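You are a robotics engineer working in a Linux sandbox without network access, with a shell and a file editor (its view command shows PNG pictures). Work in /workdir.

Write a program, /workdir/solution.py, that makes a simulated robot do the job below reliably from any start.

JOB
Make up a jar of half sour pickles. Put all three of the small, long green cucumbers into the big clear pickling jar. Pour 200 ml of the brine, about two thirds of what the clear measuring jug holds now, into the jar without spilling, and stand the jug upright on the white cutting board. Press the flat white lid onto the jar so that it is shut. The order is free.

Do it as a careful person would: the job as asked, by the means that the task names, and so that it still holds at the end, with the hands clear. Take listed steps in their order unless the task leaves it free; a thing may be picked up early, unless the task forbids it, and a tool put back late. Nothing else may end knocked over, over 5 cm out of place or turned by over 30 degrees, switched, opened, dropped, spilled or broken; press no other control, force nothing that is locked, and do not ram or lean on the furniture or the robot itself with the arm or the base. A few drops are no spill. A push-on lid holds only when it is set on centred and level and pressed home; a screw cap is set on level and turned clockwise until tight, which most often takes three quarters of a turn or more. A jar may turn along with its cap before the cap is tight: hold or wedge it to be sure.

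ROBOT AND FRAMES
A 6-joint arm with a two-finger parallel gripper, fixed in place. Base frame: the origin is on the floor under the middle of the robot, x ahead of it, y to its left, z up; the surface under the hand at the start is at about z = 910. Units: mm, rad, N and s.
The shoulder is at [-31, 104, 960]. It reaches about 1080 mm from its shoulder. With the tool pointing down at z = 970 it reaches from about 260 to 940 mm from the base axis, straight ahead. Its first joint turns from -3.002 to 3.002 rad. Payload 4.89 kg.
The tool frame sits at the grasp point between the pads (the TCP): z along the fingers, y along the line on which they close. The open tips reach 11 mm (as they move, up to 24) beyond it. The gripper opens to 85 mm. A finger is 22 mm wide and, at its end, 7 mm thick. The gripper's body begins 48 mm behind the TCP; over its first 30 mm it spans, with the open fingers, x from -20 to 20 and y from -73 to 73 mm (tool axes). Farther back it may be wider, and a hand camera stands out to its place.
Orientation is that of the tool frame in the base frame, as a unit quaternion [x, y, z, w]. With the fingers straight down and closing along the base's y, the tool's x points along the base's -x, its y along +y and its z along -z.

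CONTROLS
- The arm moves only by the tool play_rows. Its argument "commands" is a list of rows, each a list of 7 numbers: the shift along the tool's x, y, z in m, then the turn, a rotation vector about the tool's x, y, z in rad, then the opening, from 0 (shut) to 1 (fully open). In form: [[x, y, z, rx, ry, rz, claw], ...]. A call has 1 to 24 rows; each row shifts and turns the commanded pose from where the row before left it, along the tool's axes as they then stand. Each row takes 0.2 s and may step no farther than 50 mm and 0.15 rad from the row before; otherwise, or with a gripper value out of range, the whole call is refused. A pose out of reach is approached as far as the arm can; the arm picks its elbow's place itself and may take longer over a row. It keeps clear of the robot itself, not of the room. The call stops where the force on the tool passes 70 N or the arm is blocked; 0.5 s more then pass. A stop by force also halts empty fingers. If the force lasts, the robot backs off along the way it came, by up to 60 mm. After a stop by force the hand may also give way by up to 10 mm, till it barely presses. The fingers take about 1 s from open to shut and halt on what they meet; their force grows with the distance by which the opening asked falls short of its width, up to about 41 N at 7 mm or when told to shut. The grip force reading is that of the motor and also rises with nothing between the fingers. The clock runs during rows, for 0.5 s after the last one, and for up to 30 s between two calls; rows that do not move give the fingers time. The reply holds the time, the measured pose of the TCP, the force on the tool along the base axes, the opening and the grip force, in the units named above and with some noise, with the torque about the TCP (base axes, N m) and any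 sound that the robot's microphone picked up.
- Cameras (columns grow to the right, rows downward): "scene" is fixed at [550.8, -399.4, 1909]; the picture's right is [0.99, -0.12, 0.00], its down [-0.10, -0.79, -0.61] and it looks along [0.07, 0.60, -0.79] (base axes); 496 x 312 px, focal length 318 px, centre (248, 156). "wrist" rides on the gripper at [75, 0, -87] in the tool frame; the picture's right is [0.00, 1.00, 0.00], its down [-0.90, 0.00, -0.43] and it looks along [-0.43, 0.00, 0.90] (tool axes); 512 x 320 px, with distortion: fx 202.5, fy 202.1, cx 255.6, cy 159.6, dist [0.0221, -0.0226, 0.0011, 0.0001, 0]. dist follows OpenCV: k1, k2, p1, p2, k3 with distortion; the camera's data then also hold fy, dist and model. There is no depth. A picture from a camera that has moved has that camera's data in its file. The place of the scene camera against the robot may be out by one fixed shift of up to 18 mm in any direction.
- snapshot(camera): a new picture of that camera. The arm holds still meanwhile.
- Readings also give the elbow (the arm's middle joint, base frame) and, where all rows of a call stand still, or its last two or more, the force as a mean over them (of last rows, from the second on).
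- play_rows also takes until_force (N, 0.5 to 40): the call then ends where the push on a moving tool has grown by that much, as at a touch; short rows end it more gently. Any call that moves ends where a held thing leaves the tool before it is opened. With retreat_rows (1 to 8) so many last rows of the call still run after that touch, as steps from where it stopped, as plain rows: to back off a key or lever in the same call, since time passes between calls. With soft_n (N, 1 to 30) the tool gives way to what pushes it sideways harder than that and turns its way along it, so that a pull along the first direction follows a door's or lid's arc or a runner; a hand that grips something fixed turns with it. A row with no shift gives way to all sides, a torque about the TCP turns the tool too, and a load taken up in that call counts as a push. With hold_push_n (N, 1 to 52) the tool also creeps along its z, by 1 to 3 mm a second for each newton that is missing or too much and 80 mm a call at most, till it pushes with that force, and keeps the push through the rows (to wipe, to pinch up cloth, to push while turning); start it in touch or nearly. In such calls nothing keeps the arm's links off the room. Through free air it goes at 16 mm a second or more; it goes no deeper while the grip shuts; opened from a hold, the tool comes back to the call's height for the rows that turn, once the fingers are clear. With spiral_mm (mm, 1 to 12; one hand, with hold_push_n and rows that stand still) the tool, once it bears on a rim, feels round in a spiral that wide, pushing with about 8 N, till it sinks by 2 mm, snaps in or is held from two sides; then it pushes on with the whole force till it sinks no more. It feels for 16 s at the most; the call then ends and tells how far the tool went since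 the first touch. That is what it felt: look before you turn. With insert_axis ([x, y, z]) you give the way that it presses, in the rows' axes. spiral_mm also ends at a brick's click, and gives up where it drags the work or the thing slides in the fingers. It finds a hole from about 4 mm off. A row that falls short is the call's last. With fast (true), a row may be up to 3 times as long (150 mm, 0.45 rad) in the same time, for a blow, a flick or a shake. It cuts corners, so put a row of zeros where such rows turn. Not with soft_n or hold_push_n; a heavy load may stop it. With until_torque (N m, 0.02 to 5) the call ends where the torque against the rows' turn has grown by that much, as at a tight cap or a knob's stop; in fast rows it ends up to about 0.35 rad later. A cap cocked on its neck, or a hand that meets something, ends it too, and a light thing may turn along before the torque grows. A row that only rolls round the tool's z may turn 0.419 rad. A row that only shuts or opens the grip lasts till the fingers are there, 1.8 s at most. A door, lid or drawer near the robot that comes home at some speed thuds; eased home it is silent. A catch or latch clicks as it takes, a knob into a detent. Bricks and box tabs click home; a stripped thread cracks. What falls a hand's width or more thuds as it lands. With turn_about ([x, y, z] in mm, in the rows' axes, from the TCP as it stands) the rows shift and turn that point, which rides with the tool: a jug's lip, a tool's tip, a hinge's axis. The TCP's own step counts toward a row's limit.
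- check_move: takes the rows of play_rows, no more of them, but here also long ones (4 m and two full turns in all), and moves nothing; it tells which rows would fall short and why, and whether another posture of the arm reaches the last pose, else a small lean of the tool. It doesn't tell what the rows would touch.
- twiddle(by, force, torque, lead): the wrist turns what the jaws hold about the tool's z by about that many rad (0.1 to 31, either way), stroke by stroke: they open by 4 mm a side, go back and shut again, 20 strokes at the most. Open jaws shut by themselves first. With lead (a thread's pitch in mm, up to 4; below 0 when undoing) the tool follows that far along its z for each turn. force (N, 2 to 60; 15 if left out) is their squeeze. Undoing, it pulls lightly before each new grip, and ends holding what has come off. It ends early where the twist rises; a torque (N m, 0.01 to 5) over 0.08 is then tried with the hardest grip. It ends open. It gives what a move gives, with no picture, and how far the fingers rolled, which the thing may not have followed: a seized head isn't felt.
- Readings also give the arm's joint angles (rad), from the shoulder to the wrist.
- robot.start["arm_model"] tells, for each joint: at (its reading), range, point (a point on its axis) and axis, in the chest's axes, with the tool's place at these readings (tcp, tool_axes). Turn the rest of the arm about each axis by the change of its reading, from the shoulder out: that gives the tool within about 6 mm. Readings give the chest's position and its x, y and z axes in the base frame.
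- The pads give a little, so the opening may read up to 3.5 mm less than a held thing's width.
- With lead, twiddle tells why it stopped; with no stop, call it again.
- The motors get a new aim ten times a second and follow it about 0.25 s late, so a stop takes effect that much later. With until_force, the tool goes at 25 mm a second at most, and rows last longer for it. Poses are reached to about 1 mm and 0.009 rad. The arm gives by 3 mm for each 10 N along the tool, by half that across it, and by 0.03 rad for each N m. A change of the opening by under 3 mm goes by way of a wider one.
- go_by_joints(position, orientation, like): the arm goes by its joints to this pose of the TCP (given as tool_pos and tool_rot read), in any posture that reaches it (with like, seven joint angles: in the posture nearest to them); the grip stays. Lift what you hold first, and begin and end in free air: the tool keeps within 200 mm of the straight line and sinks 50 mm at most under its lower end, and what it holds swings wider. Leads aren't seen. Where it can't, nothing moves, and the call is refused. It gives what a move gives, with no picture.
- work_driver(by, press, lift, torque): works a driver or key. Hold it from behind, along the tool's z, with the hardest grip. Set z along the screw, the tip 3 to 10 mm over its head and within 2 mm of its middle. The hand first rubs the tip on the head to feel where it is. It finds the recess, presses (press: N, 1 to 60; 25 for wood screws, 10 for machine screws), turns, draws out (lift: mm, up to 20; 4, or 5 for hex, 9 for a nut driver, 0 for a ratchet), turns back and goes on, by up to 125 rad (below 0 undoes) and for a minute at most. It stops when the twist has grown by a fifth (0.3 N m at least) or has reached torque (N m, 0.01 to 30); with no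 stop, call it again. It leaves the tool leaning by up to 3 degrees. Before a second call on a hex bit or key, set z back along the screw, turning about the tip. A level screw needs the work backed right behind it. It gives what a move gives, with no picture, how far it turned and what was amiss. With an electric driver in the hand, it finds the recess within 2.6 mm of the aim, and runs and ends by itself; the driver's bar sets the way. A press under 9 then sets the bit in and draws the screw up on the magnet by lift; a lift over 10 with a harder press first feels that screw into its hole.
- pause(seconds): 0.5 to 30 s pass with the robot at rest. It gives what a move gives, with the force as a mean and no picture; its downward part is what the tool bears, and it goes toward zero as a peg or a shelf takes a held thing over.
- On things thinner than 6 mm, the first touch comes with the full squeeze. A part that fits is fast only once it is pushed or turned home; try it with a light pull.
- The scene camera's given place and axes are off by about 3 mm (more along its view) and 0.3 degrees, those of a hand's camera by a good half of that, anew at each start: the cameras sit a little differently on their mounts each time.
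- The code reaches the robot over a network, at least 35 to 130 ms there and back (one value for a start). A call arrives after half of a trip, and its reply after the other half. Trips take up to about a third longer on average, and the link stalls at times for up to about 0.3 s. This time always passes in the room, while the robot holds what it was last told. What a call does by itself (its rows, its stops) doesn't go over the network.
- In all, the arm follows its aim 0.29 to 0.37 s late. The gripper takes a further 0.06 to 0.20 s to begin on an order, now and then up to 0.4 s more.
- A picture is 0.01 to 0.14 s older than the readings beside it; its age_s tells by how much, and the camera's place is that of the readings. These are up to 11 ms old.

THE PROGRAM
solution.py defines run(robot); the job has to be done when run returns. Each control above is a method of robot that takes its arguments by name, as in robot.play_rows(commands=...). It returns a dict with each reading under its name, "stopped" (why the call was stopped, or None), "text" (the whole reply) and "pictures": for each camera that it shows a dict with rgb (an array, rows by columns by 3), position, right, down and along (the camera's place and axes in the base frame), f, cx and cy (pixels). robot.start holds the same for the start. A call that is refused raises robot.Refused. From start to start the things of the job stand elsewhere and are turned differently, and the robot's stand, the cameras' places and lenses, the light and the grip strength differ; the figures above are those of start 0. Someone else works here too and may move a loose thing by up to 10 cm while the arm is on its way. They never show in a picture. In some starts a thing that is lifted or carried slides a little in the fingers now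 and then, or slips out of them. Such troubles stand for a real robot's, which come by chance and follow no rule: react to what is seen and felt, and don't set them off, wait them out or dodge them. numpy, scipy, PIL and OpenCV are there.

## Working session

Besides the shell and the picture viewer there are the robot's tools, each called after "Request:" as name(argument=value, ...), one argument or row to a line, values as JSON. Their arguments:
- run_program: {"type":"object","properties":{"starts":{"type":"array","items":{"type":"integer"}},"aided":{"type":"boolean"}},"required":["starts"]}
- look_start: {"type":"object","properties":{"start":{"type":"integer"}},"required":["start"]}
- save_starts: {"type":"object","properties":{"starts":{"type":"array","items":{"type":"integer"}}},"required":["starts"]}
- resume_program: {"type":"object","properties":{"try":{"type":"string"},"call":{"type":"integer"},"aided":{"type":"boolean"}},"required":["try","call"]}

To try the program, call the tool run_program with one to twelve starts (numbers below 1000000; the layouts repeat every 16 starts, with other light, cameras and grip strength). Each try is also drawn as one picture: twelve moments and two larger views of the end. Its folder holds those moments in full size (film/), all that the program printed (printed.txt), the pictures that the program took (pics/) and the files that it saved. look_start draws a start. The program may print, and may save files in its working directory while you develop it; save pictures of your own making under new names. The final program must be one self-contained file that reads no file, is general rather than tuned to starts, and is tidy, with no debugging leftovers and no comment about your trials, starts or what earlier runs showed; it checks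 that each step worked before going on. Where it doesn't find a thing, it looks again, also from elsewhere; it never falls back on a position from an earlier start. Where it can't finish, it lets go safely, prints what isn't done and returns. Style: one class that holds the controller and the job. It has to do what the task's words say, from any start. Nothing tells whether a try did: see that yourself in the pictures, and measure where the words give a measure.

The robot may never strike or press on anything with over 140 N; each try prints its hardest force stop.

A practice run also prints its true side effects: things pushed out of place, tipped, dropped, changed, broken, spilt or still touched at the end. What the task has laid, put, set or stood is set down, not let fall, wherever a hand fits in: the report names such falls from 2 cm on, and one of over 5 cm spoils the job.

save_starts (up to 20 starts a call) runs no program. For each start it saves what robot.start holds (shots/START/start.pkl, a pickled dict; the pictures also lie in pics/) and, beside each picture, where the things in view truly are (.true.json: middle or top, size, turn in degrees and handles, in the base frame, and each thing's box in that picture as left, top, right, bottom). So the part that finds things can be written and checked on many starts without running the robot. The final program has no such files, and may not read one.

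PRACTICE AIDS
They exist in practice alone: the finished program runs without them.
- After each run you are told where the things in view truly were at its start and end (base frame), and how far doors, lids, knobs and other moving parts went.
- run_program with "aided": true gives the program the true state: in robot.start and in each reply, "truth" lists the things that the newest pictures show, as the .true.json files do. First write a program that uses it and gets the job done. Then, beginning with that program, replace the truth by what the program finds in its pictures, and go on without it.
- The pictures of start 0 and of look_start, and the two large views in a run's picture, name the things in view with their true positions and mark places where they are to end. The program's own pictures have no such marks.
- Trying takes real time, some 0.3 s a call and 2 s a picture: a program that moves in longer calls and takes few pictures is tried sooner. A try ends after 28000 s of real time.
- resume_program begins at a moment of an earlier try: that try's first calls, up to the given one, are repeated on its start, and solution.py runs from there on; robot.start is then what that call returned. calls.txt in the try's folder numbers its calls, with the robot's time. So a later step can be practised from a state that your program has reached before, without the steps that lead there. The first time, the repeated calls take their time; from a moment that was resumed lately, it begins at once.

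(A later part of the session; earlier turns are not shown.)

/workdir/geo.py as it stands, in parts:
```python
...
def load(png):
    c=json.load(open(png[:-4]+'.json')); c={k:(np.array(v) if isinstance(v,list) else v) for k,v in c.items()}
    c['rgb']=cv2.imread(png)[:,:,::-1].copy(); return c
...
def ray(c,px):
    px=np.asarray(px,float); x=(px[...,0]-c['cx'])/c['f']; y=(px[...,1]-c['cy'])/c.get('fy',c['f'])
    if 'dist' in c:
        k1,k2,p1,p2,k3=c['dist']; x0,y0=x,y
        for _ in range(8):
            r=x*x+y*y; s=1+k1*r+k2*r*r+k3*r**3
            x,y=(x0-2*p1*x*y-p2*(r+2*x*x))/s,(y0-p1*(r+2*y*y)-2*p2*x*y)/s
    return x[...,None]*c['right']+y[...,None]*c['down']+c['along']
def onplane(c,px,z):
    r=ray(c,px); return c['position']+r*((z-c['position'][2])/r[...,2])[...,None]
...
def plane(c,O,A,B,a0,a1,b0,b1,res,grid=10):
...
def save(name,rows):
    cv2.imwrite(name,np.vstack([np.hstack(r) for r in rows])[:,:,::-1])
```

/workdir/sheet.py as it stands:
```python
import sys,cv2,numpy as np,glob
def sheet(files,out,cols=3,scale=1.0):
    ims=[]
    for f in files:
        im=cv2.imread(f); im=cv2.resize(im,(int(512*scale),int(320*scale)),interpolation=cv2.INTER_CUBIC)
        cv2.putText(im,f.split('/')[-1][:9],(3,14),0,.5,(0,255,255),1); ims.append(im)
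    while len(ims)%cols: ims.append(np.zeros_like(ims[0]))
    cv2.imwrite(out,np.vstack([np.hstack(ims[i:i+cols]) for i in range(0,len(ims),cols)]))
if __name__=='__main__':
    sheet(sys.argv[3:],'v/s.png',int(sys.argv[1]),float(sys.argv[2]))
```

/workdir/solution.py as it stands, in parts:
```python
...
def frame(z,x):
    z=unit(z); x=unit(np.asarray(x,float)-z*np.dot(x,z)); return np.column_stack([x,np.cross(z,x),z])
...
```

View /workdir/v/s.png

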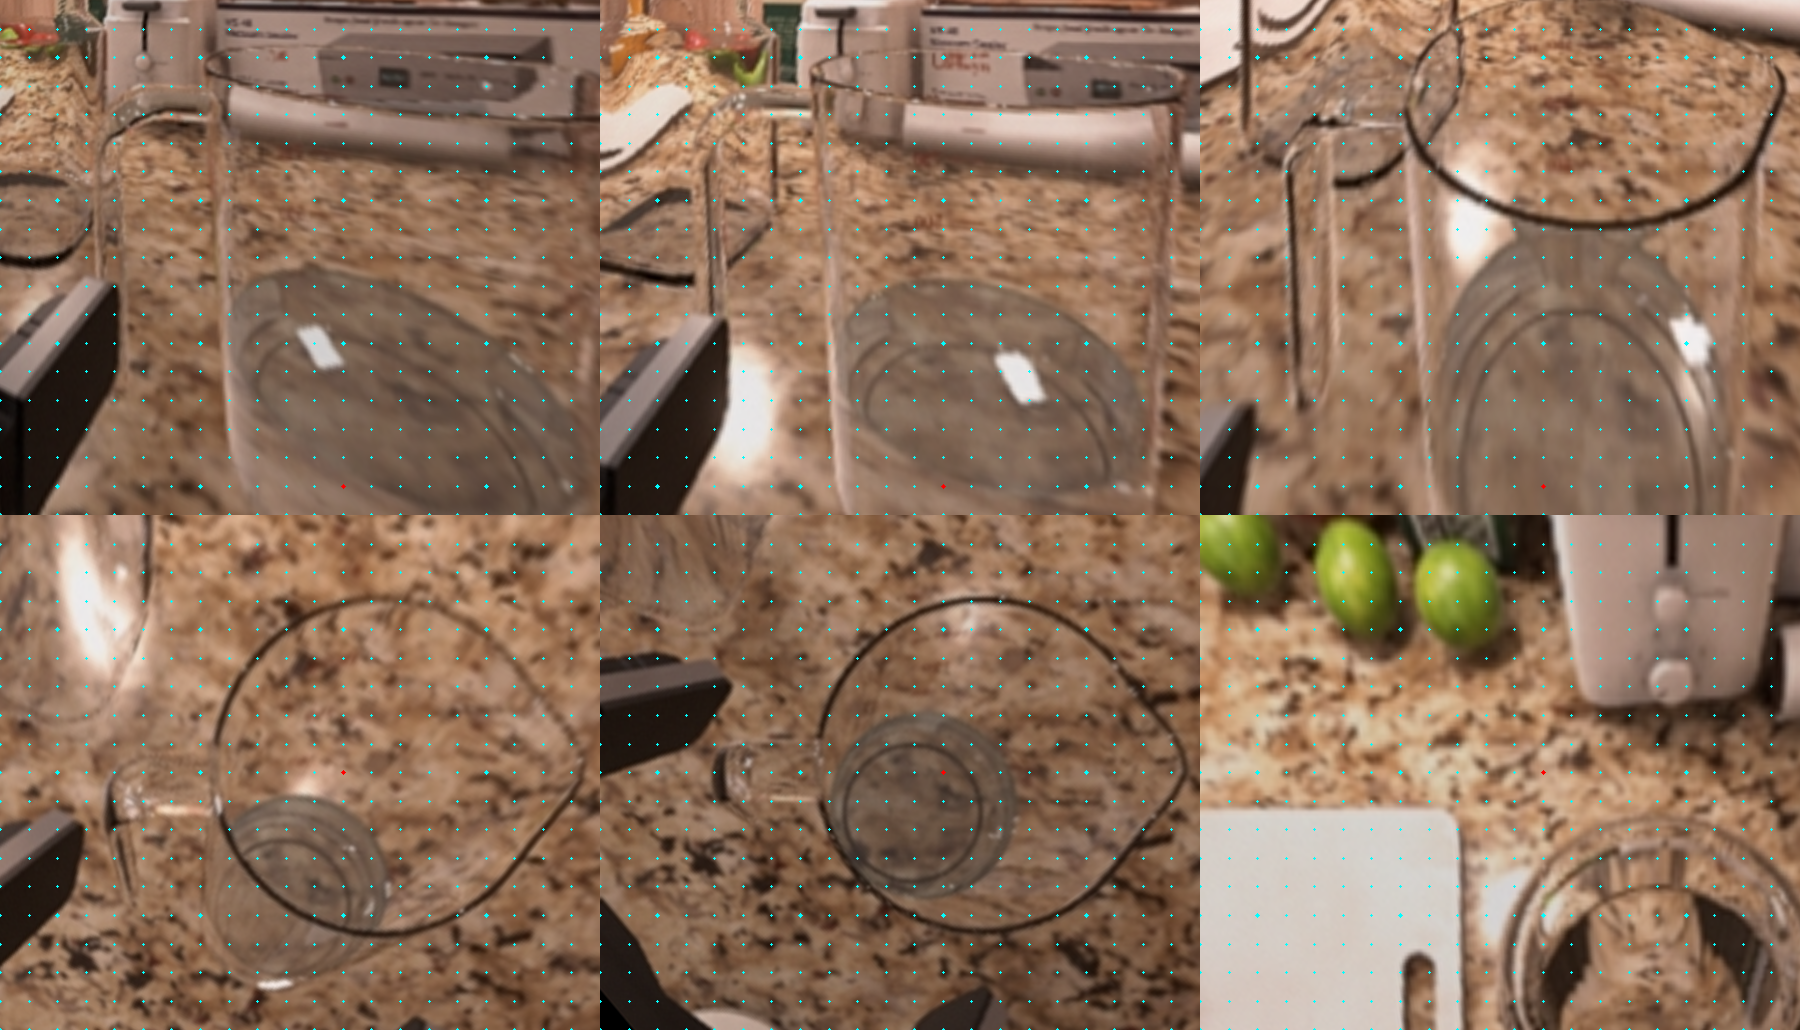

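```bash
cd /workdir; python3 -c "
from geo import *
d='runs/004_start3/pics/'
O=np.array([756,390,910.])
L=lambda k:load(d+k+'_wrist.png')
def side(k):
    c=L(k); a=O-c['position']; a[2]=0; a/=np.linalg.norm(a); print(k,c['position']); return plane(c,O,np.cross(a,Z),Z,-90,90,40,220,.33)
save('v/s.png',[[side('008'),side('025'),side('010')],[plane(L(k),O+190*Z,U,V,-90,90,-90,90,.33) for k in ('021','023','004')]])
"
```

```text
008 [ 704.5   43.6 1087.8]
025 [ 610.4  248.3 1163.6]
010 [ 742.8   10.7 1085.4]
```

View /workdir/v/s.png

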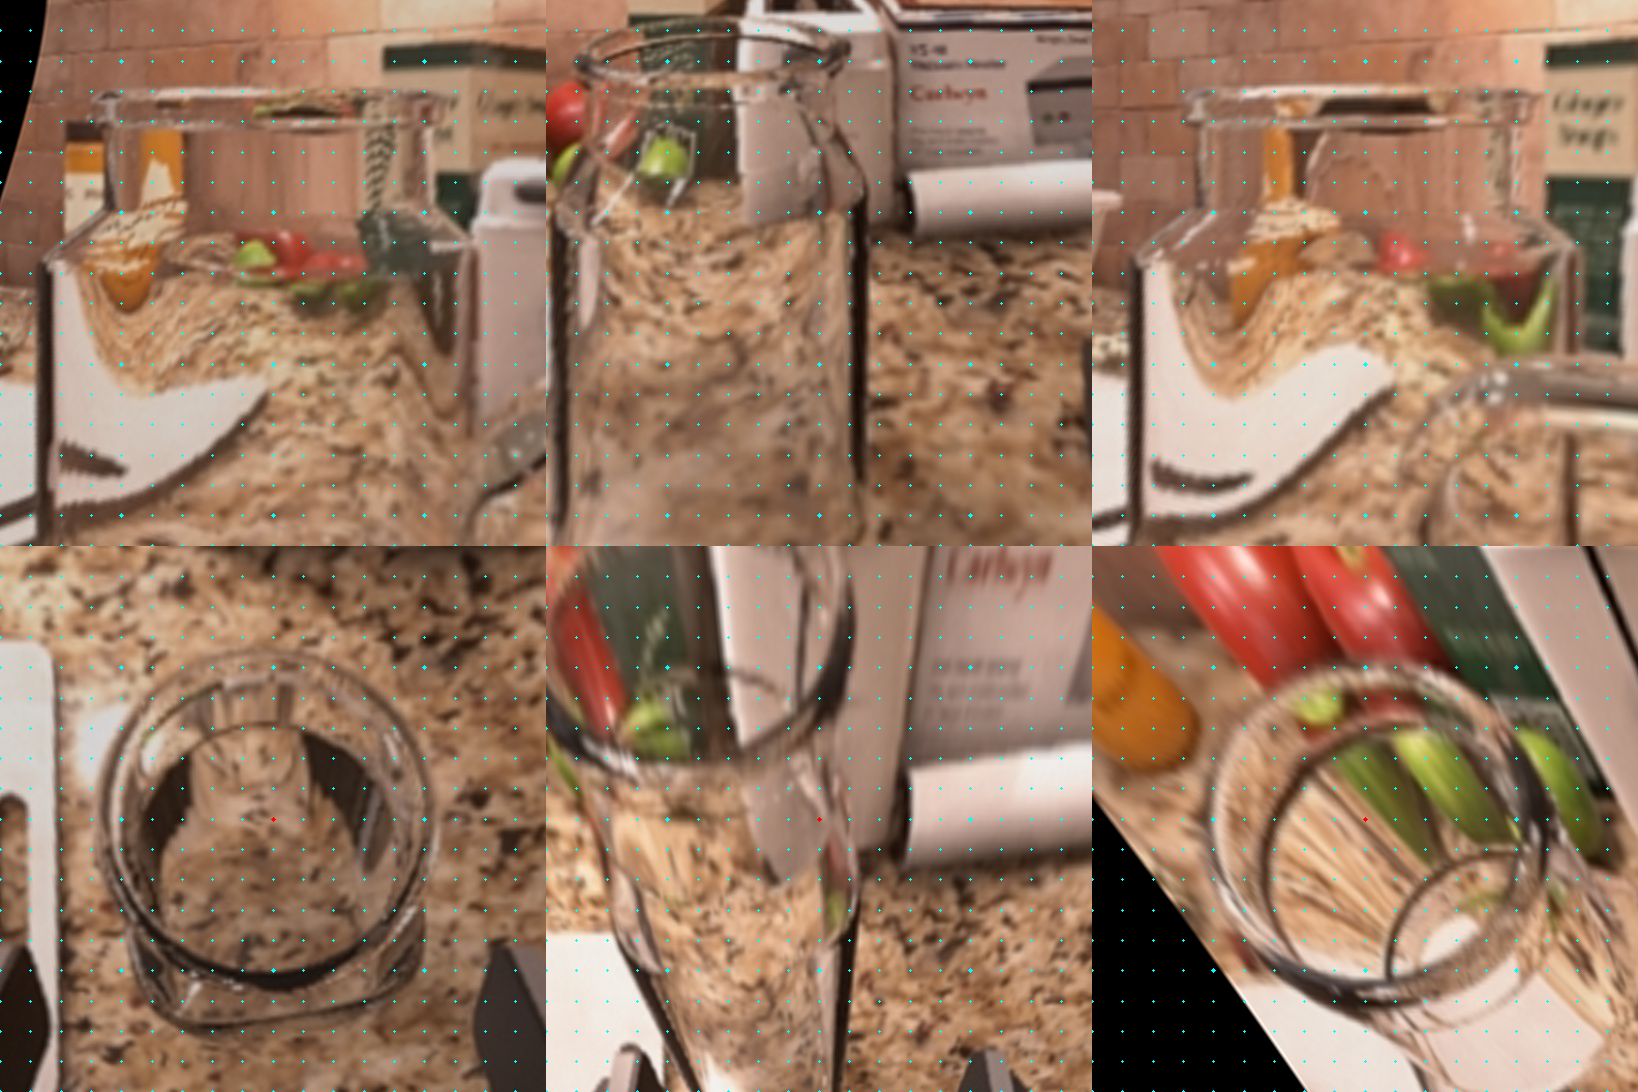

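```bash
cd /workdir; cat >> geo.py <<'EOF'
def board_of(i):
    t=json.load(open(f'shots/{i}/pics/000_scene.true.json'))['things']
    return np.array([x for x in t if 'board' in x['name']][0]['top'])
def tri(obs):
    A=np.zeros((3,3));b=np.zeros(3);L=[]
    for i,px in obs:
        c=load(f'shots/{i}/pics/000_scene.png'); r=ray(c,np.array(px)/2-.25); r/=np.linalg.norm(r)
        o=c['position']-board_of(i)*[1,1,0]; M=np.eye(3)-np.outer(r,r); A+=M; b+=M@o; L.append((M,o))
    X=np.linalg.solve(A,b); return np.round([X@U,X@V,X[2]]),[round(np.linalg.norm(M@(X-o))) for M,o in L]
EOF
python3 -c "
from geo import *
print('cab corner',tri([(2,(345,419)),(7,(370,419)),(10,(275,273)),(8,(175,262)),(14,(225,357)),(1,(166,342))]))
print('box top front',tri([(0,(598,120)),(3,(628,108)),(5,(778,118)),(8,(160,292))]))
print('toaster top front',tri([(0,(612,195)),(3,(645,185)),(4,(790,285)),(8,(250,235)),(12,(252,250))]))
print('roll',tri([(0,(278,215)),(3,(282,206)),(4,(470,122)),(5,(405,190)),(13,(458,602))]))
print('wall corner',tri([(1,(538,72)),(2,(497,76)),(8,(560,96)),(12,(556,124)),(13,(598,92))]))
for i,px in ((0,(630,270)),(0,(765,318)),(0,(561,205)),(0,(850,355))):
    c=load(f'shots/{i}/pics/000_scene.png'); X=onplane(c,np.array(px)/2,925)-board_of(i); print(px,round(X@U),round(X@V))
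"

```

```text
cab corner (array([ -19.,  141., 1397.]), [10, 3, 4, 1, 8, 4])
box top front (array([ 237.,  334., 1117.]), [18, 9, 5, 19])
toaster top front (array([ 346.,  202., 1081.]), [27, 12, 38, 13, 10])
roll (array([-224., -159.,  964.]), [13, 10, 7, 6, 3])
wall corner (array([ 958., -440.,  898.]), [14, 4, 12, 9, 7])
(630, 270) 447 207
(765, 318) 716 261
(561, 205) 226 279
(850, 355) 875 277
```

View /workdir/runs/004_start3/film.png

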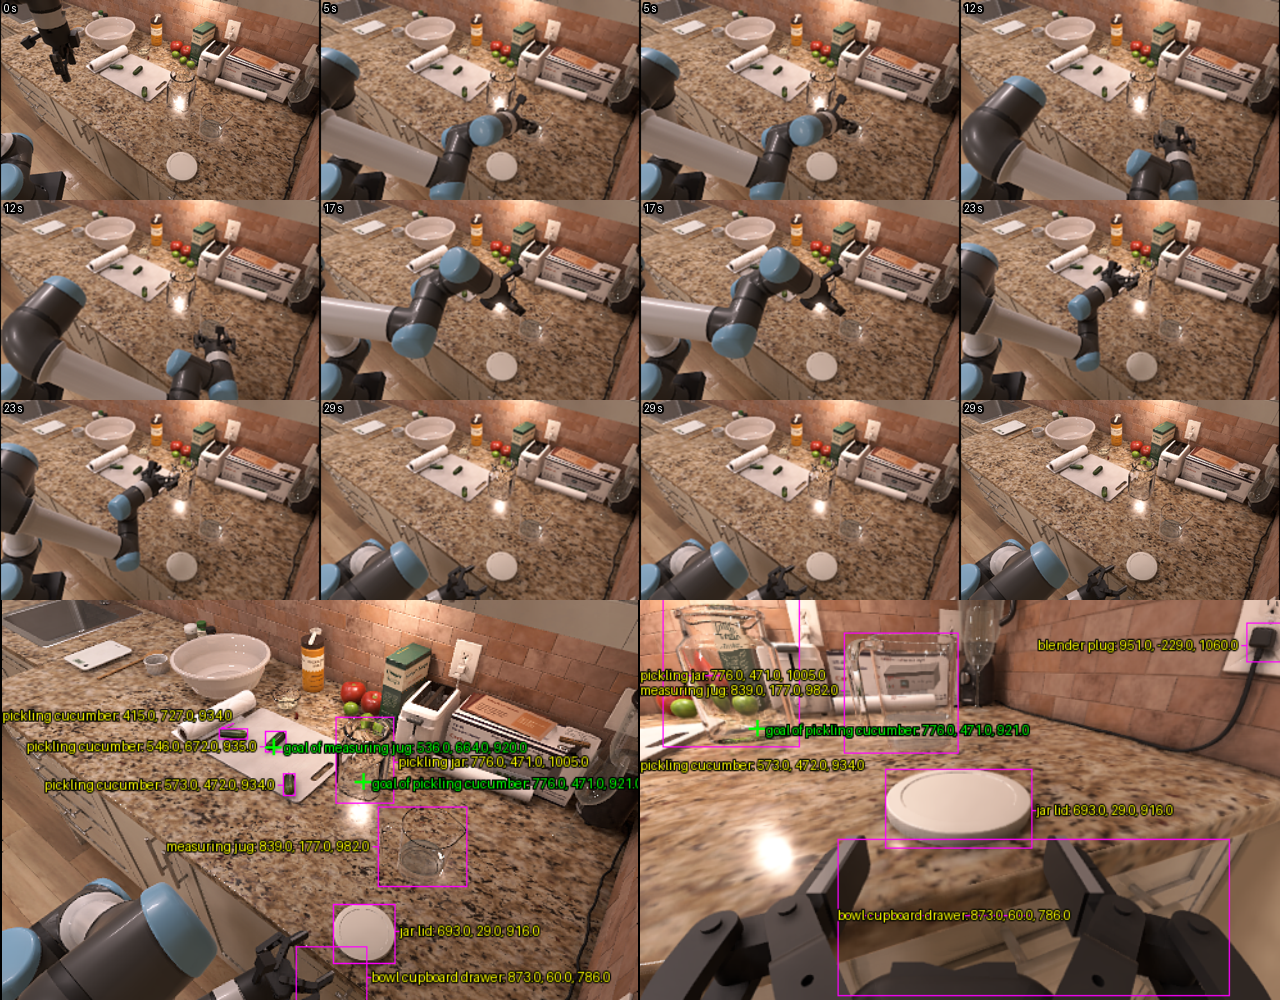

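```bash
mkdir -p /workdir/src; cd /workdir; cat > src/00_head.py <<'EOF'
"""Makes up a jar of half sour pickles: cucumbers in, 200 ml of brine, jug on the board, lid on.

Lengths are in mm, forces in N, and all places are in the robot's base frame.
"""
import itertools

import cv2
import numpy as np
from scipy import ndimage, optimize
from scipy.spatial.transform import Rotation

UP = np.array([0.0, 0.0, 1.0])

# The arm and the hand.
SHOULDER = np.array([60.0, 0.0, 960.0])
UPPER_ARM, FOREARM, WRIST_SIDE, WRIST_LINK, HAND = 425.0, 392.0, 134.0, 100.0, 242.1
JOINT_LOW = np.array([-2.9, -1.55, 0.2, -1.05, 0.25, -2.98])
JOINT_HIGH = np.array([2.9, 1.85, 2.75, 4.66, 2.85, 2.98])
OPENING = 85.0
CAMERA_AT = np.array([75.0, 0.0, -87.0])
CAMERA_LEAN = 0.4443

# The things of the job. Heights are taken from the surface they stand on.
COUNTER_Z = 910.0
BOARD_Z = 920.0
JAR_HEIGHT, JAR_BEAD, JAR_BODY = 190.0, 57.5, 76.0
JUG_HEIGHT, JUG_RIM, JUG_SPOUT, JUG_GRIP = 145.0, 58.5, 71.0, 95.0
LID_RADIUS, LID_HEIGHT = 62.5, 12.0

# Space to keep out of, as boxes (along, into, up) about the middle of the cutting board.
FAR = 5000.0
KEEP_OUT = np.array([
    [[-FAR, -440, 0], [FAR, FAR, COUNTER_Z]],        # counter
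    [[-FAR, -400, 0], [FAR, FAR, 0]],
    [[-FAR, -475, 0], [FAR, FAR, 850]],              # drawers and their handles
    [[930, -FAR, 0], [FAR, FAR, FAR]],               # side wall
    [[-25, 105, 1390], [FAR, FAR, FAR]],             # wall cabinet
    [[260, 185, 0], [FAR, FAR, 1130]],               # appliances
    [[740, 185, 0], [FAR, FAR, FAR]],                # blender
    [[-FAR, 250, 0], [FAR, FAR, 1150]],              # groceries
    [[-FAR, 165, 0], [FAR, FAR, 955]],               # small things behind the board
    [[-300, -170, 0], [-205, FAR, 985]],             # paper towels
    [[-FAR, -120, 0], [-300, FAR, 1040]],            # bowl
], float)


def unit(vector):
    vector = np.asarray(vector, float)
    return vector / np.linalg.norm(vector)


def heading(angle):
    """The level unit vector at this angle from the base's x."""
    return np.array([np.cos(angle), np.sin(angle), 0.0])


def bearing(vector):
    return float(np.arctan2(vector[1], vector[0]))


def wrap(angle):
    return (angle + np.pi) % (2 * np.pi) - np.pi


def at_height(point, z):
    return np.array([point[0], point[1], z], float)


def apart(a, b):
    """The level distance between two places."""
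    return float(np.hypot(a[0] - b[0], a[1] - b[1]))


def turn(axis, angle):
    return Rotation.from_rotvec(unit(axis) * angle).as_matrix()


def tool_axes(z, y):
    """The tool's orientation with the fingers along z, closing as nearly along y as can be."""
    z = unit(z)
    y = unit(y - z * np.dot(y, z))
    return np.column_stack([np.cross(y, z), y, z])


def between(a, b, share):
    """The pose at this share of the straight way from pose a to pose b."""
    twist = Rotation.from_matrix(a[1].T @ b[1]).as_rotvec()
    return a[0] + share * (b[0] - a[0]), a[1] @ Rotation.from_rotvec(share * twist).as_matrix()


EOF
sed -i '/\[\[-FAR, -400, 0\], \[FAR, FAR, 0\]\],/d' src/00_head.py
cat > src/10_motion.py <<'EOF'
class PickleJob:
    """The controller, the eyes and the job."""

    def __init__(self, robot):
        self.robot = robot
        self.random = np.random.default_rng(0)
        self.claw = 1.0
        self.board = self.along = self.into = None
        self.jar = self.jug = self.spout = self.lid = None
        self.load = np.zeros((0, 4))
        self.note(robot.start)

    # ------------------------------------------------------------------ the arm's geometry

    @staticmethod
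    def joints_for(pos, rot):
        """The six joint angles for a pose, or None where it is out of reach."""
        wrist = pos - HAND * rot[:, 2] - SHOULDER
        radius = np.hypot(wrist[0], wrist[1])
        if radius < WRIST_SIDE + 40:
            return None
        pan = bearing(wrist) - np.arcsin(WRIST_SIDE / radius)
        out, side = heading(pan), heading(pan + np.pi / 2)
        yaw = np.arccos(np.clip(rot[:, 2] @ side, -1, 1))
        pitch = np.arctan2(-rot[:, 2] @ out, -rot[2, 2])
        link = out * np.cos(pitch) - UP * np.sin(pitch)
        reach, rise = (wrist - WRIST_LINK * link) @ out, wrist[2] - WRIST_LINK * link[2]
        bend = (reach ** 2 + rise ** 2 - UPPER_ARM ** 2 - FOREARM ** 2) / (2 * UPPER_ARM * FOREARM)
        if abs(bend) > 1:
            return None
        elbow = np.arccos(bend)
        lift = np.arctan2(reach, rise) - np.arctan2(FOREARM * np.sin(elbow), UPPER_ARM + FOREARM * bend)
        flex = (lift + elbow - pitch + 1.33) % (2 * np.pi) - 1.33
        roll = np.arctan2(rot[:, 1] @ link, -rot[:, 0] @ link)
        joints = np.array([pan, lift, elbow, flex, yaw, roll])
        return joints if np.all((joints > JOINT_LOW) & (joints < JOINT_HIGH)) else None

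    @staticmethod
    def chain(joints):
        """For rows of joint angles: the TCP, the tool's axes, and balls that cover the arm."""
        pan, lift, elbow, flex, yaw, roll = np.atleast_2d(joints).T[:, :, None]
        out = np.hstack([np.cos(pan), np.sin(pan), 0 * pan])
        side = np.cross(UP, out)
        knee = SHOULDER + UPPER_ARM * (out * np.sin(lift) + UP * np.cos(lift))
        cuff = knee + FOREARM * (out * np.sin(lift + elbow) + UP * np.cos(lift + elbow))
        pitch = lift + elbow - flex
        link = out * np.cos(pitch) - UP * np.sin(pitch)
        wrist = cuff + WRIST_SIDE * side + WRIST_LINK * link
        z = side * np.cos(yaw) - (UP * np.cos(pitch) + out * np.sin(pitch)) * np.sin(yaw)
        x = -link * np.cos(roll) - np.cross(z, link) * np.sin(roll)
        balls = [(SHOULDER + s * (knee - SHOULDER) + 138 * side, 62) for s in np.linspace(0, 1, 7)]
        balls += [(knee + s * (cuff - knee) + 7 * side, 62 - 15 * s) for s in np.linspace(0, 1, 8)]
        balls += [(cuff + s * side, 52) for s in (-25, 60)]
        balls += [(wrist + s * link, 52) for s in (-125, -75, -25, 25)]
        balls += [(wrist + s * z, 48) for s in (-25, 35, 75)]
        centres, radii = zip(*balls)
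        rot = np.stack([x, np.cross(z, x), z], axis=2)
        return wrist + HAND * z, rot, np.stack(centres, axis=1), np.array(radii, float)

    def hand_balls(self, width, fingers):
        """Balls (x, y, z, radius) in the tool frame that cover the hand and what it holds."""
        balls = [[0, 0, -125, 42], [0, 0, -90, 40], [82, 0, -100, 30], [55, 0, -125, 22], [-50, 0, -115, 32]]
        for sign in (-1, 1):
            balls += [[0, sign * 50, -72, 22], [0, sign * (22 + 0.4 * width), -42, 20]]
            if fingers:
                balls += [[0, sign * (4 + width / 2), z, 12] for z in (-15, 0, 12 - 0.13 * width)]
        return np.vstack([balls, self.load]) if fingers else np.array(balls, float)

    def posts(self, ignore):
        """The upright cylinders (x, y, top, radius) of the things that stand about."""
        posts = [[0, 0, 850, 225], [SHOULDER[0], 0, 1030, 70]]
        if self.jar is not None and "jar" not in ignore:
            posts.append([*self.jar[:2], self.jar[2] + JAR_HEIGHT, JAR_BEAD + 5])
            posts.append([*self.jar[:2], self.jar[2] + JAR_HEIGHT - 42, JAR_BODY])
        if self.jug is not None and "jug" not in ignore:
            top = self.jug[2] + JUG_HEIGHT
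            posts.append([*self.jug[:2], top, JUG_RIM + 3])
            posts.append([*(self.jug + 50 * heading(self.spout))[:2], top, 23])
            posts.append([*(self.jug - 80 * heading(self.spout))[:2], top, 24])
        if self.lid is not None and "lid" not in ignore:
            posts.append([*self.lid[:2], self.lid[2] + LID_HEIGHT, LID_RADIUS])
        return np.array(posts, float)

    def gaps(self, centres, radii, ignore=()):
        """How far each ball keeps from the room and the things in it."""
        posts = self.posts(ignore)
        beside = np.linalg.norm(centres[..., None, :2] - posts[:, :2], axis=-1) - posts[:, 3]
        outside = [np.stack([beside, centres[..., None, 2] - posts[:, 2], 0 * beside - FAR], axis=-1)]
        if self.board is not None:
            local = (centres - at_height(self.board, 0)) @ np.column_stack([self.along, self.into, UP])
            outside.append(np.maximum(KEEP_OUT[:, 0] - local[..., None, :], local[..., None, :] - KEEP_OUT[:, 1]))
        outside = np.concatenate(outside, axis=-2)
        distance = np.linalg.norm(np.maximum(outside, 0), axis=-1) + np.minimum(outside.max(axis=-1), 0)
        return distance.min(axis=-1) - radii

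    def clearance(self, joints, width=None, ignore=(), fingers=True):
        """For rows of joint angles: the least gap between robot and surroundings, or hand and arm."""
        pos, rot, arm, arm_radii = self.chain(joints)
        hand = self.hand_balls(self.claw * OPENING if width is None else width, fingers)
        centres = pos[:, None] + np.einsum("nij,kj->nki", rot, hand[:, :3])
        own = np.linalg.norm(centres[:, :, None] - arm[:, None, :16], axis=-1) - hand[:, 3, None] - arm_radii[:16]
        return np.minimum.reduce([self.gaps(arm[:, 3:], arm_radii[3:]).min(axis=1),
                                  self.gaps(centres, hand[:, 3], ignore).min(axis=1), own.min(axis=(1, 2))])

    def room_along(self, poses, **how):
        """The least clearance on straight ways through these poses; -inf if the arm cannot follow."""
        dense = [poses[0]]
        for a, b in zip(poses, poses[1:]):
            steps = self.steps_between(a, b, 35, 0.2)
            dense += [between(a, b, k / steps) for k in range(1, steps + 1)]
        joints = []
        for pose in dense:
            joints.append(self.joints_for(*pose))
            if joints[-1] is None or (len(joints) > 1 and np.abs(joints[-1] - joints[-2]).max() > 0.8):
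                return -np.inf
        return float(self.clearance(np.array(joints), **how).min())

    @staticmethod
    def steps_between(a, b, stride, swing):
        angle = np.arccos(np.clip((np.trace(a[1].T @ b[1]) - 1) / 2, -1, 1))
        return int(max(1, np.ceil(np.linalg.norm(b[0] - a[0]) / stride), np.ceil(angle / swing)))

    # ------------------------------------------------------------------ moving

    def note(self, reply):
        self.reply = reply
        self.pos = np.array(reply["tool_pos"], float)
        self.rot = Rotation.from_quat(reply["tool_rot"]).as_matrix()
        self.joints = np.delete(np.array(reply["joint angles"], float), 2)
        self.width = float(reply["grip_width"])
        return reply

    @property
    def pose(self):
        return self.pos, self.rot

    def follow(self, poses, stride=40.0, swing=0.12, **options):
        """Goes straight from pose to pose. Returns why it was stopped, or None."""
        rows, last = [], self.pose
        for pose in poses:
            steps, first = self.steps_between(last, pose, stride, swing), last
            for k in range(1, steps + 1):
                pos, rot = between(first, pose, k / steps)
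                twist = Rotation.from_matrix(last[1].T @ rot).as_rotvec()
                rows.append([*map(float, last[1].T @ (pos - last[0]) / 1000), *map(float, twist), self.claw])
                last = pos, rot
        for k in range(0, len(rows), 24):
            if self.note(self.robot.play_rows(commands=rows[k:k + 24], **options))["stopped"]:
                return self.reply["stopped"]
        return None

    def move(self, pos, rot=None, exact=False, **options):
        """Goes straight to a pose; with exact, it makes up for what it missed."""
        goal = np.array(pos, float), self.rot if rot is None else rot
        stopped = self.follow([goal], **options)
        for _ in range(2 if exact else 0):
            if stopped or self.steps_between(self.pose, goal, 0.7, 0.005) == 1:
                break
            stopped = self.follow([goal], stride=5)
        return stopped

    def set_width(self, width):
        self.claw = float(np.clip(width / OPENING, 0, 1))
        self.note(self.robot.play_rows(commands=[[0, 0, 0, 0, 0, 0, self.claw]]))

    def weigh(self, seconds):
        """The load that the hand bears, as a mean over some seconds."""
        return -float(self.note(self.robot.pause(seconds=seconds))["mean force"][2])

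    def plan(self, goal, margin=25.0):
        """Joint angles at the corners of a free way from here to the goal, or None."""
        ends = np.array([self.joints, goal])
        room = np.minimum(self.clearance(ends) - 2, margin)

        def spaced(corners):
            legs = [np.linspace(a, b, 2 + int(np.abs(b - a).max() / 0.06))[1:] for a, b in zip(corners, corners[1:])]
            return np.vstack(legs)

        def free(corners):
            way = spaced(corners)
            need = np.minimum(room + 100 * np.abs(way[:, None] - ends).max(axis=2), margin).min(axis=1)
            return all(np.all(self.clearance(way[k::4]) >= need[k::4]) for k in range(min(4, len(way))))

        if free(ends):
            return ends
        spread = np.array([0.3, 0.4, 0.4, 0.6, 0.5, 0.4])
        for scale, stops in ((0.4, 1), (0.5, 2), (1.0, 1), (1.0, 2), (1.6, 2), (1.6, 3)):
            shares = np.sort(self.random.random((150, stops, 1)), axis=1)
            vias = ends[0] + shares * (ends[1] - ends[0]) + scale * spread * self.random.normal(size=(150, stops, 6))
            vias = np.clip(vias - [0, 0.25 * scale, 0, 0, 0, 0], JOINT_LOW, JOINT_HIGH)
            ways = [np.vstack([ends[0], via, ends[1]]) for via in vias if self.clearance(via).min() > margin]
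            for way in sorted(ways, key=lambda way: np.linalg.norm(np.diff(way, axis=0) / spread, axis=1).sum()):
                if free(way):
                    return way
        return None

    def travel(self, pos, rot, exact=False, pace=1.0):
        """Goes to a pose by a way that keeps clear of everything."""
        goal = self.joints_for(pos, rot)
        for _ in range(3):
            way = None if goal is None else self.plan(goal)
            if way is None:
                raise RuntimeError("there is no free way for the arm")
            poses = []
            for a, b in zip(way, way[1:]):
                places, axes = self.chain(np.linspace(a, b, 12))[:2]
                legs = zip(zip(places, axes), zip(places[1:], axes[1:]))
                rows = sum(self.steps_between(p, q, 0.44 * pace, 0.0013 * pace) for p, q in legs) / 100
                count = int(np.ceil(1.1 * max(rows, np.abs(b - a).max() / (0.14 * pace))))
                poses += list(zip(*self.chain(np.linspace(a, b, count + 1)[1:])[:2]))
            if self.follow(poses, stride=49, swing=0.148):
                raise RuntimeError("the arm met something on its way")
            if np.abs(self.joints - goal).max() < 0.15:
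                if exact:
                    self.move(pos, rot, exact=True)
                return
        raise RuntimeError("the arm does not reach its goal")

EOF
cat > dev_base.py <<'EOF'

class Dev(PickleJob):
    def note(self, reply):
        if reply.get('truth'): self.truth=reply['truth']
        return super().note(reply)
    def snap(self,cam='wrist'):
        d=self.robot.snapshot(camera=cam)
        if d.get('truth'): self.truth=d['truth']
        return d['pictures'][cam]
    def things(self,name): return [t for t in self.truth if name in t['name']]
    def show(self,tag=''):
        d=self.reply; extra=[l for l in d['text'].split('\n') if l.split(':')[0] not in ('time','tool_pos','tool_rot','wrist_force','torque','grip_width','finger_force','joint angles','elbow','chest position','chest axes',"joints allow a turn about the tool's z of",'truth')]
        print(tag,'t',d['time'],'p',d['tool_pos'],'F',d['wrist_force'],'T',d['torque'],'w',d['grip_width'],d['finger_force'],'q',np.round(self.joints,2).tolist(),extra)
    def from_truth(self):
        for t in self.things('board'):
            self.board=np.array(t['top']); self.along=heading(np.radians(t['yaw'])); self.into=np.cross(UP,self.along)
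        for t in self.things('pickling jar'): self.jar=at_height(t['centre'],t['foot_top_z'][0])
        for t in self.things('jug'):
            self.spout=np.radians(t['yaw'])+np.pi; self.jug=at_height(t['centre'],t['foot_top_z'][0])+14*heading(self.spout)
        for t in self.things('lid'): self.lid=at_height(t['centre'],t['foot_top_z'][0])
EOF
cat > e3.py <<'EOF'
def run(robot):
    s=Dev(robot); s.from_truth()
    for k,t in enumerate(s.things('cucumber')):
        c=np.array(t['centre']); ax=heading(np.radians(t['yaw']))
        best=None
        for sg,cam,tilt in itertools.product((1,-1),(1,-1),(0,.3,.6) if k else (0,)):
            a=ax*sg; z=-UP*np.cos(tilt)+a*np.sin(tilt); R=tool_axes(z,cam*np.cross(UP,a))
            P=c-z*14
            room=s.room_along([(P+120*UP,R),(P,R)],width=55,fingers=False)
            if room>3 and (best is None or tilt>best[0]): best=tilt,P,R,a
        tilt,P,R,a=best
        s.set_width(55); s.travel(P+120*UP,R); s.show('above'); s.snap()
        s.move(P+30*UP,R,exact=True); s.move(P,R,stride=10); s.show('at %s'%P.round(1)); s.set_width(0); s.show('shut'); s.snap()
        s.move(P+120*UP); s.weigh(3); s.show('lifted'); s.snap()
        ca=R.T@a
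        opts=[]
        for az in np.arange(0,6.28,.2):
            for t2 in ((0,) if k==0 else (0,.2,.4)):
                z=-UP*np.cos(t2)+heading(az)*np.sin(t2)
                for cam in (1,-1):
                    R2=tool_axes(z,cam*heading(az+np.pi/2)); P2=s.jar+UP*190-z*14
                    room=s.room_along([(P2+70*UP,R2),(P2-20*UP,R2)],ignore=('jar',))
                    if room>5: opts.append((abs((R2@ca)[2])+room/1000,P2,R2))
        sc,P2,R2=max(opts,key=lambda o:o[0]); print('vert',sc)
        s.travel(P2+70*UP,R2,exact=True); s.snap()
        s.move(P2-60*UP,R2,until_force=3,stride=10); s.show('in'); s.snap()
        s.move(s.pos+8*UP); s.set_width(s.width+8); s.show('open'); s.weigh(1); s.show(); s.move(P2+70*UP); s.snap()
EOF
cat > mk.sh <<'EOF'
#!/bin/bash
cat src/*.py dev_base.py "$@" > solution.py; python3 -m py_compile solution.py
EOF
chmod +x mk.sh; ./mk.sh e3.py
```

```text
(no output)
```

Request:
run_program(
  starts=[9],
  aided=true,
)

```text
start 9: the program ran to its end; ended at 117 s after 71 calls; force stops 0; side effects: cucumber broken; cucumber broken; picture: runs/005_start9/film.png
truly, at the start (base frame, mm): pickling cucumber middle [475.0, 602.0, 935.0], turned -129.0 degrees; pickling jar middle [633.0, 293.0, 1005.0], turned 6.0 degrees; pickling cucumber middle [356.0, 654.0, 934.0], turned 150.0 degrees; pickling cucumber middle [412.0, 503.0, 934.0], turned 94.0 degrees; measuring jug middle [906.0, 94.0, 982.0], turned 125.0 degrees; cutting board top [466.0, 593.0, 920.0], turned -45.0 degrees
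truly, at the end (base frame, mm): pickling cucumber middle [634.0, 250.0, 932.0], turned -175.0 degrees; pickling jar middle [633.0, 293.0, 1005.0], turned 6.0 degrees; pickling cucumber middle [628.0, 335.0, 931.0], turned -175.0 degrees; pickling cucumber middle [653.0, 297.0, 933.0], turned -155.0 degrees; measuring jug middle [906.0, 94.0, 982.0], turned 125.0 degrees; cutting board top [466.0, 593.0, 920.0], turned -45.0 degrees; cancel button middle [865.0, 489.0, 987.0], slid to -0.0 (shut 0.0, open 2.0); browning dial middle [861.0, 486.0, 948.0], turned to 0.0 degrees (shut 0.0, open 250.0); toaster lever middle [910.0, 541.0, 1020.0], slid to -0.0 (shut 0.0, open 48.0); jar lid middle [622.0, -42.0, 916.0], turned -45.0 degrees; cutting board middle [479.0, 580.0, 915.0], turned -44.0 degrees
truly, parts that move: cancel button slides from 0 (shut) to 2 (open) mm: -0 at the start, -0 to -0 on the way, -0 at the end; browning dial turns from 0 (shut) to 250 (open) degrees: 0 at the start, 0 to 0 on the way, 0 at the end; toaster lever slides from 0 (shut) to 48 (open) mm: -0 at the start, -0 to -0 on the way, -0 at the end; bowl cupboard drawer slides from 0 (shut) to 475 (open) mm: 0 at the start, 0 to 0 on the way, 0 at the end; box flap turns from 0 (shut) to 150 (open) degrees: -0 at the start, -0 to -0 on the way, -0 at the end
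 40.7 p [363.0, 650.3, 1064.0] F [-0.2, 0.3, -0.2] T [0.03, -0.05, -0.04] w 55.9 0.0 q [0.76, 0.54, 1.14, 1.49, 1.0, -1.91] []
at [362.8 650.  945.6] t 45.5 p [362.6, 651.5, 945.0] F [-0.1, 0.3, 0.6] T [0.02, -0.02, 0.0] w 55.9 0.1 q [0.76, 0.61, 1.33, 1.75, 1.0, -1.92] []
shut t 47.0 p [362.7, 651.6, 945.9] F [0.2, 0.0, 3.3] T [0.0, 0.02, -0.01] w 23.7 35.9 q [0.76, 0.61, 1.33, 1.74, 1.0, -1.92] ['mean force: [0.21, -0.1, 1.48]']
lifted t 52.1 p [362.5, 649.6, 1066.1] F [0.1, 1.1, 0.0] T [-0.01, 0.02, 0.05] w 23.3 35.9 q [0.76, 0.54, 1.14, 1.48, 1.0, -1.92] ['mean force: [-0.02, 0.06, -0.46]']
vert 0.9369340877662502
in t 69.2 p [628.2, 289.1, 1081.8] F [-0.1, 0.8, -0.2] T [-0.03, 0.04, 0.04] w 23.3 35.6 q [0.2, 0.14, 1.73, 2.24, 1.42, 2.77] ["stopped in row 12: the force on the tool changed by as much as was asked; the commanded pose now lies on the row's line, as far along as the tool got"]
open t 71.7 p [629.3, 289.0, 1090.0] F [-0.1, -0.2, -0.3] T [-0.02, 0.04, 0.03] w 31.4 0.0 q [0.2, 0.14, 1.7, 2.2, 1.41, 2.77] ['mean force: [-0.03, 0.04, -0.09]', 'heard: thud']
 t 73.3 p [629.3, 289.0, 1090.0] F [0.3, -0.7, -0.3] T [0.02, 0.02, 0.02] w 31.4 0.1 q [0.2, 0.14, 1.7, 2.2, 1.41, 2.77] ['mean force: [0.09, -0.06, 0.21]']
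above t 84.7 p [411.7, 492.5, 1067.3] F [-0.1, 0.3, -1.0] T [-0.01, 0.01, -0.03] w 55.0 0.1 q [0.51, 0.07, 1.88, 2.22, 1.03, -1.05] []
at [412.6 495.1 945.6] t 89.5 p [411.4, 494.0, 945.7] F [0.3, 0.4, -0.1] T [0.02, 0.02, -0.01] w 55.0 0.0 q [0.52, 0.23, 2.05, 2.57, 1.04, -1.04] []
shut t 91.0 p [411.3, 493.9, 945.9] F [0.6, -0.3, 1.8] T [0.02, 0.02, 0.02] w 28.0 36.1 q [0.52, 0.23, 2.05, 2.56, 1.04, -1.04] ['mean force: [0.32, 0.04, 0.27]']
lifted t 96.1 p [416.4, 496.7, 1064.3] F [0.1, 0.7, -0.8] T [-0.01, 0.0, 0.01] w 28.0 35.9 q [0.52, 0.09, 1.87, 2.24, 1.04, -1.04] ['mean force: [-0.11, -0.02, -0.32]']
vert 0.9369340877662501
in t 111.4 p [629.2, 290.2, 1083.3] F [1.2, -0.9, -0.3] T [0.03, 0.02, 0.02] w 28.0 35.4 q [0.2, 0.14, 1.72, 2.23, 1.41, 2.76] ["stopped in row 12: the force on the tool changed by as much as was asked; the commanded pose now lies on the row's line, as far along as the tool got"]
open t 113.6 p [631.3, 290.4, 1091.1] F [0.5, 0.4, -0.2] T [0.01, -0.01, -0.01] w 36.7 0.0 q [0.2, 0.14, 1.7, 2.21, 1.41, 2.76] ['mean force: [0.03, -0.24, -0.11]', 'heard: thud']
 t 115.4 p [631.3, 290.4, 1091.1] F [-0.5, 0.4, 0.6] T [0.0, 0.0, 0.02] w 36.7 0.1 q [0.2, 0.14, 1.7, 2.21, 1.41, 2.76] ['mean force: [0.08, -0.18, 0.09]']
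```

```bash
cd /workdir; cut -c1-260 runs/005_start9/printed.txt | head -9; python3 sheet.py 4 0.9 $(ls runs/005_start9/pics/*wrist.png | tail -n +2 | awk 'NR%6!=3')
```

```text
above t 4.5 p [475.5, 602.6, 1067.5] F [1.2, 0.4, -0.7] T [-0.05, 0.0, 0.02] w 55.0 0.1 q [0.78, 0.57, 1.03, 1.59, 1.57, -0.11] []
at [475. 602. 949.] t 9.4 p [475.9, 603.2, 948.0] F [0.4, 0.1, -0.6] T [0.02, -0.02, -0.01] w 55.0 0.1 q [0.78, 0.62, 1.25, 1.87, 1.57, -0.11] []
shut t 11.3 p [475.9, 603.3, 948.8] F [0.0, -0.5, 2.3] T [0.02, 0.01, -0.02] w 26.1 35.9 q [0.78, 0.62, 1.25, 1.87, 1.57, -0.11] ['mean force: [0.06, -0.1, 0.72]']
lifted t 16.6 p [471.1, 600.5, 1067.2] F [0.2, 0.2, 0.0] T [0.02, 0.02, 0.0] w 26.1 35.5 q [0.78, 0.55, 1.05, 1.6, 1.57, -0.11] ['mean force: [-0.14, 0.06, -0.46]']
vert 0.09364502996208147
in t 28.5 p [633.3, 292.6, 1065.2] F [-0.4, 1.2, -0.9] T [-0.02, 0.02, 0.03] w 25.8 35.8 q [0.26, 0.34, 1.37, 1.71, 1.57, 0.26] ["stopped in row 14: the force on the tool changed by as much as was asked; the commanded pose now lies on the row's line, as far al
open t 30.9 p [633.5, 292.6, 1074.8] F [0.1, 0.0, 0.3] T [0.01, 0.02, 0.02] w 33.8 0.1 q [0.26, 0.34, 1.34, 1.68, 1.56, 0.25] ['mean force: [0.05, -0.2, 0.08]', 'heard: thud']
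 t 32.5 p [633.5, 292.6, 1074.8] F [1.4, 0.1, -0.3] T [0.03, 0.04, 0.01] w 33.8 0.0 q [0.26, 0.34, 1.34, 1.68, 1.56, 0.25] ['mean force: [0.08, 0.15, 0.05]']
above t 40.7 p [363.0, 650.3, 1064.0] F [-0.2, 0.3, -0.2] T [0.03, -0.05, -0.04] w 55.9 0.0 q [0.76, 0.54, 1.14, 1.49, 1.0, -1.91] []
```

View /workdir/v/s.png

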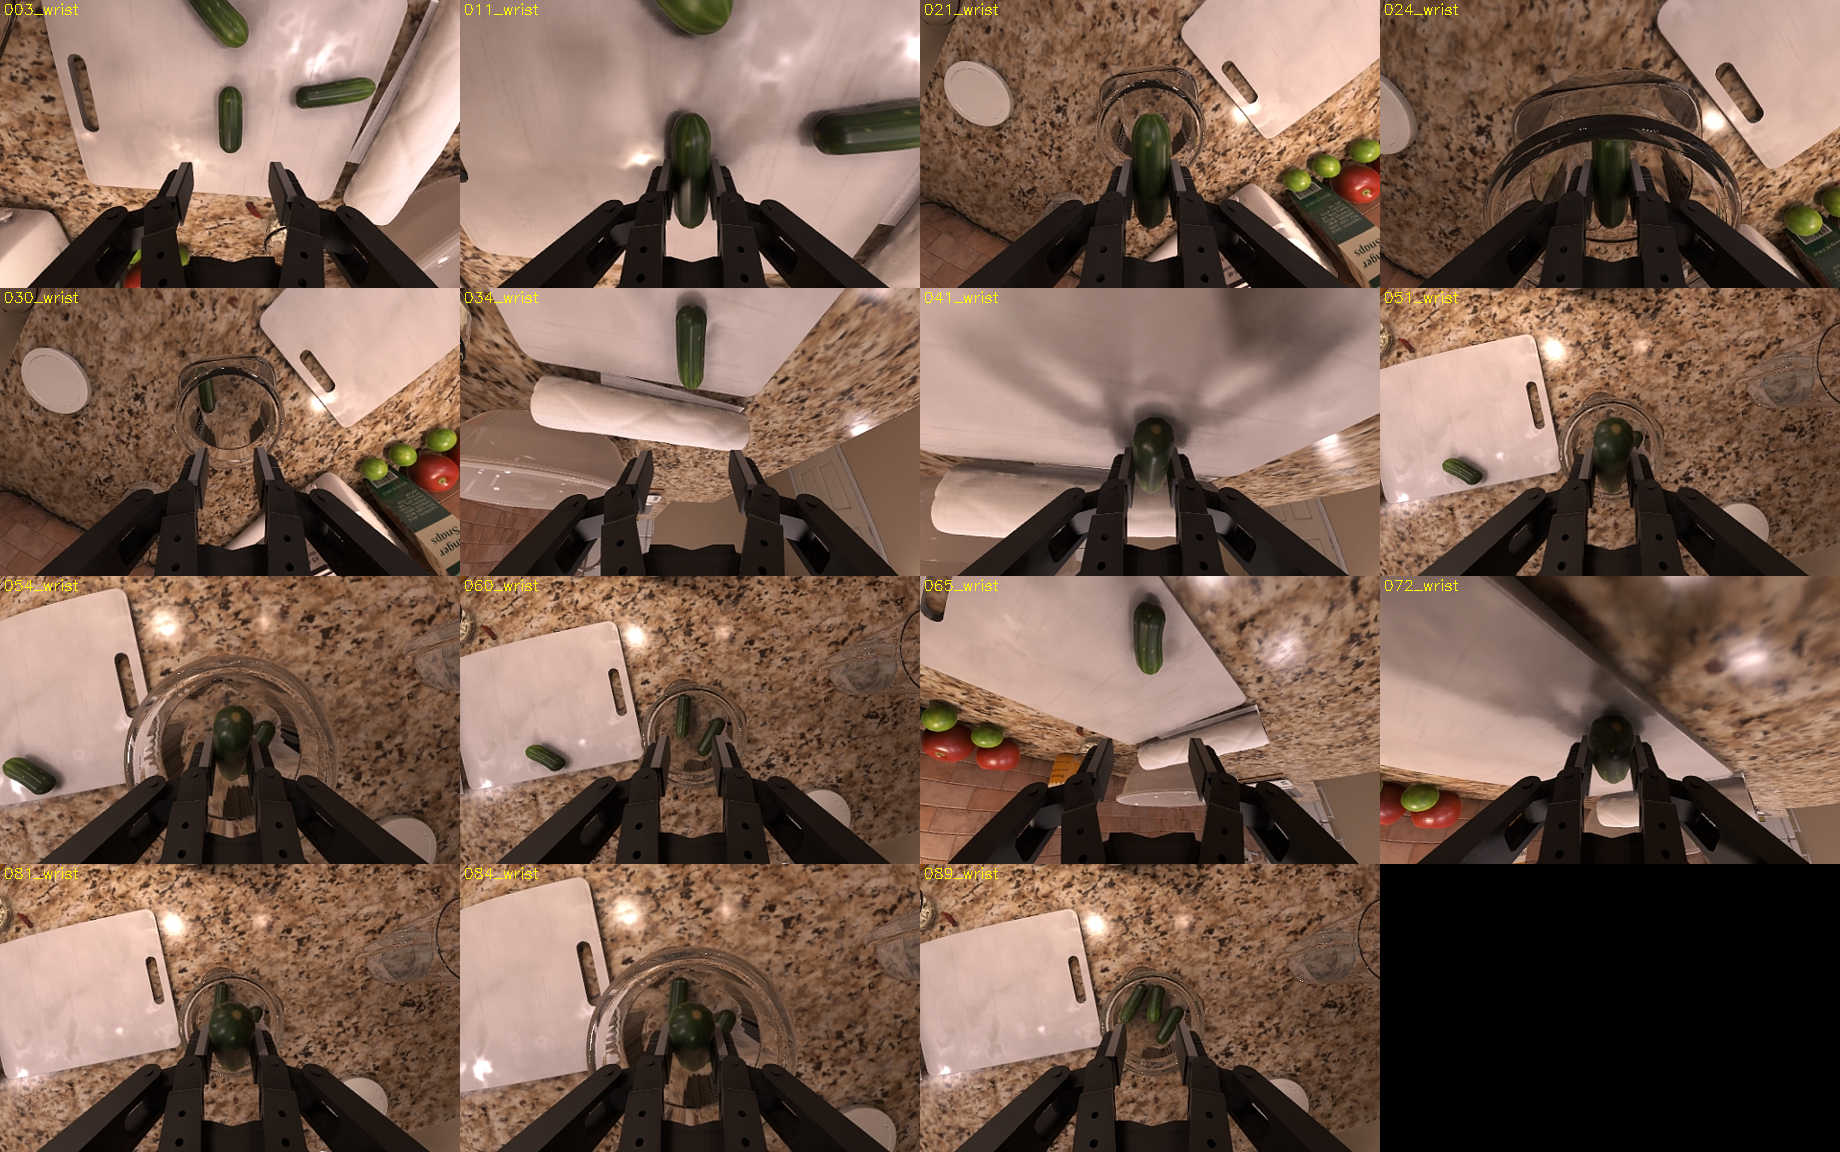

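```bash
cd /workdir; awk '{printf "%s:%s:%s  ",$1,$2,substr($4,1,4)}' runs/005_start9/calls.txt; echo; printf 'def run(robot):\n    pass\n' > solution.py
```

```text
1:1.4:play  2:4.5:play  3:4.6:snap  4:6.0:play  5:7.0:play  6:7.9:play  7:9.4:play  8:11.3:play  9:11.5:snap  10:13.0:play  11:16.6:paus  12:16.7:snap  13:19.9:play  14:20.8:play  15:21.8:play  16:22.7:play  17:22.8:snap  18:28.5:play  19:28.6:snap  20:29.6:play  21:30.9:play  22:32.5:paus  23:33.8:play  24:34.0:snap  25:35.4:play  26:40.7:play  27:40.9:snap  28:42.2:play  29:43.2:play  30:44.1:play  31:45.5:play  32:47.0:play  33:47.1:snap  34:48.5:play  35:52.1:paus  36:52.2:snap  37:58.5:play  38:63.1:play  39:64.0:play  40:64.2:snap  41:69.2:play  42:69.3:snap  43:70.3:play  44:71.7:play  45:73.3:paus  46:74.7:play  47:74.8:snap  48:76.2:play  49:81.8:play  50:84.7:play  51:84.8:snap  52:86.3:play  53:87.2:play  54:88.1:play  55:89.5:play  56:91.0:play  57:91.1:snap  58:92.5:play  59:96.1:paus  60:96.2:snap  61:102.3:play  62:105.3:play  63:106.2:play  64:106.3:snap  65:111.4:play  66:111.5:snap  67:112.5:play  68:113.6:play  69:115.4:paus  70:116.7:play  71:116.9:snap  
```

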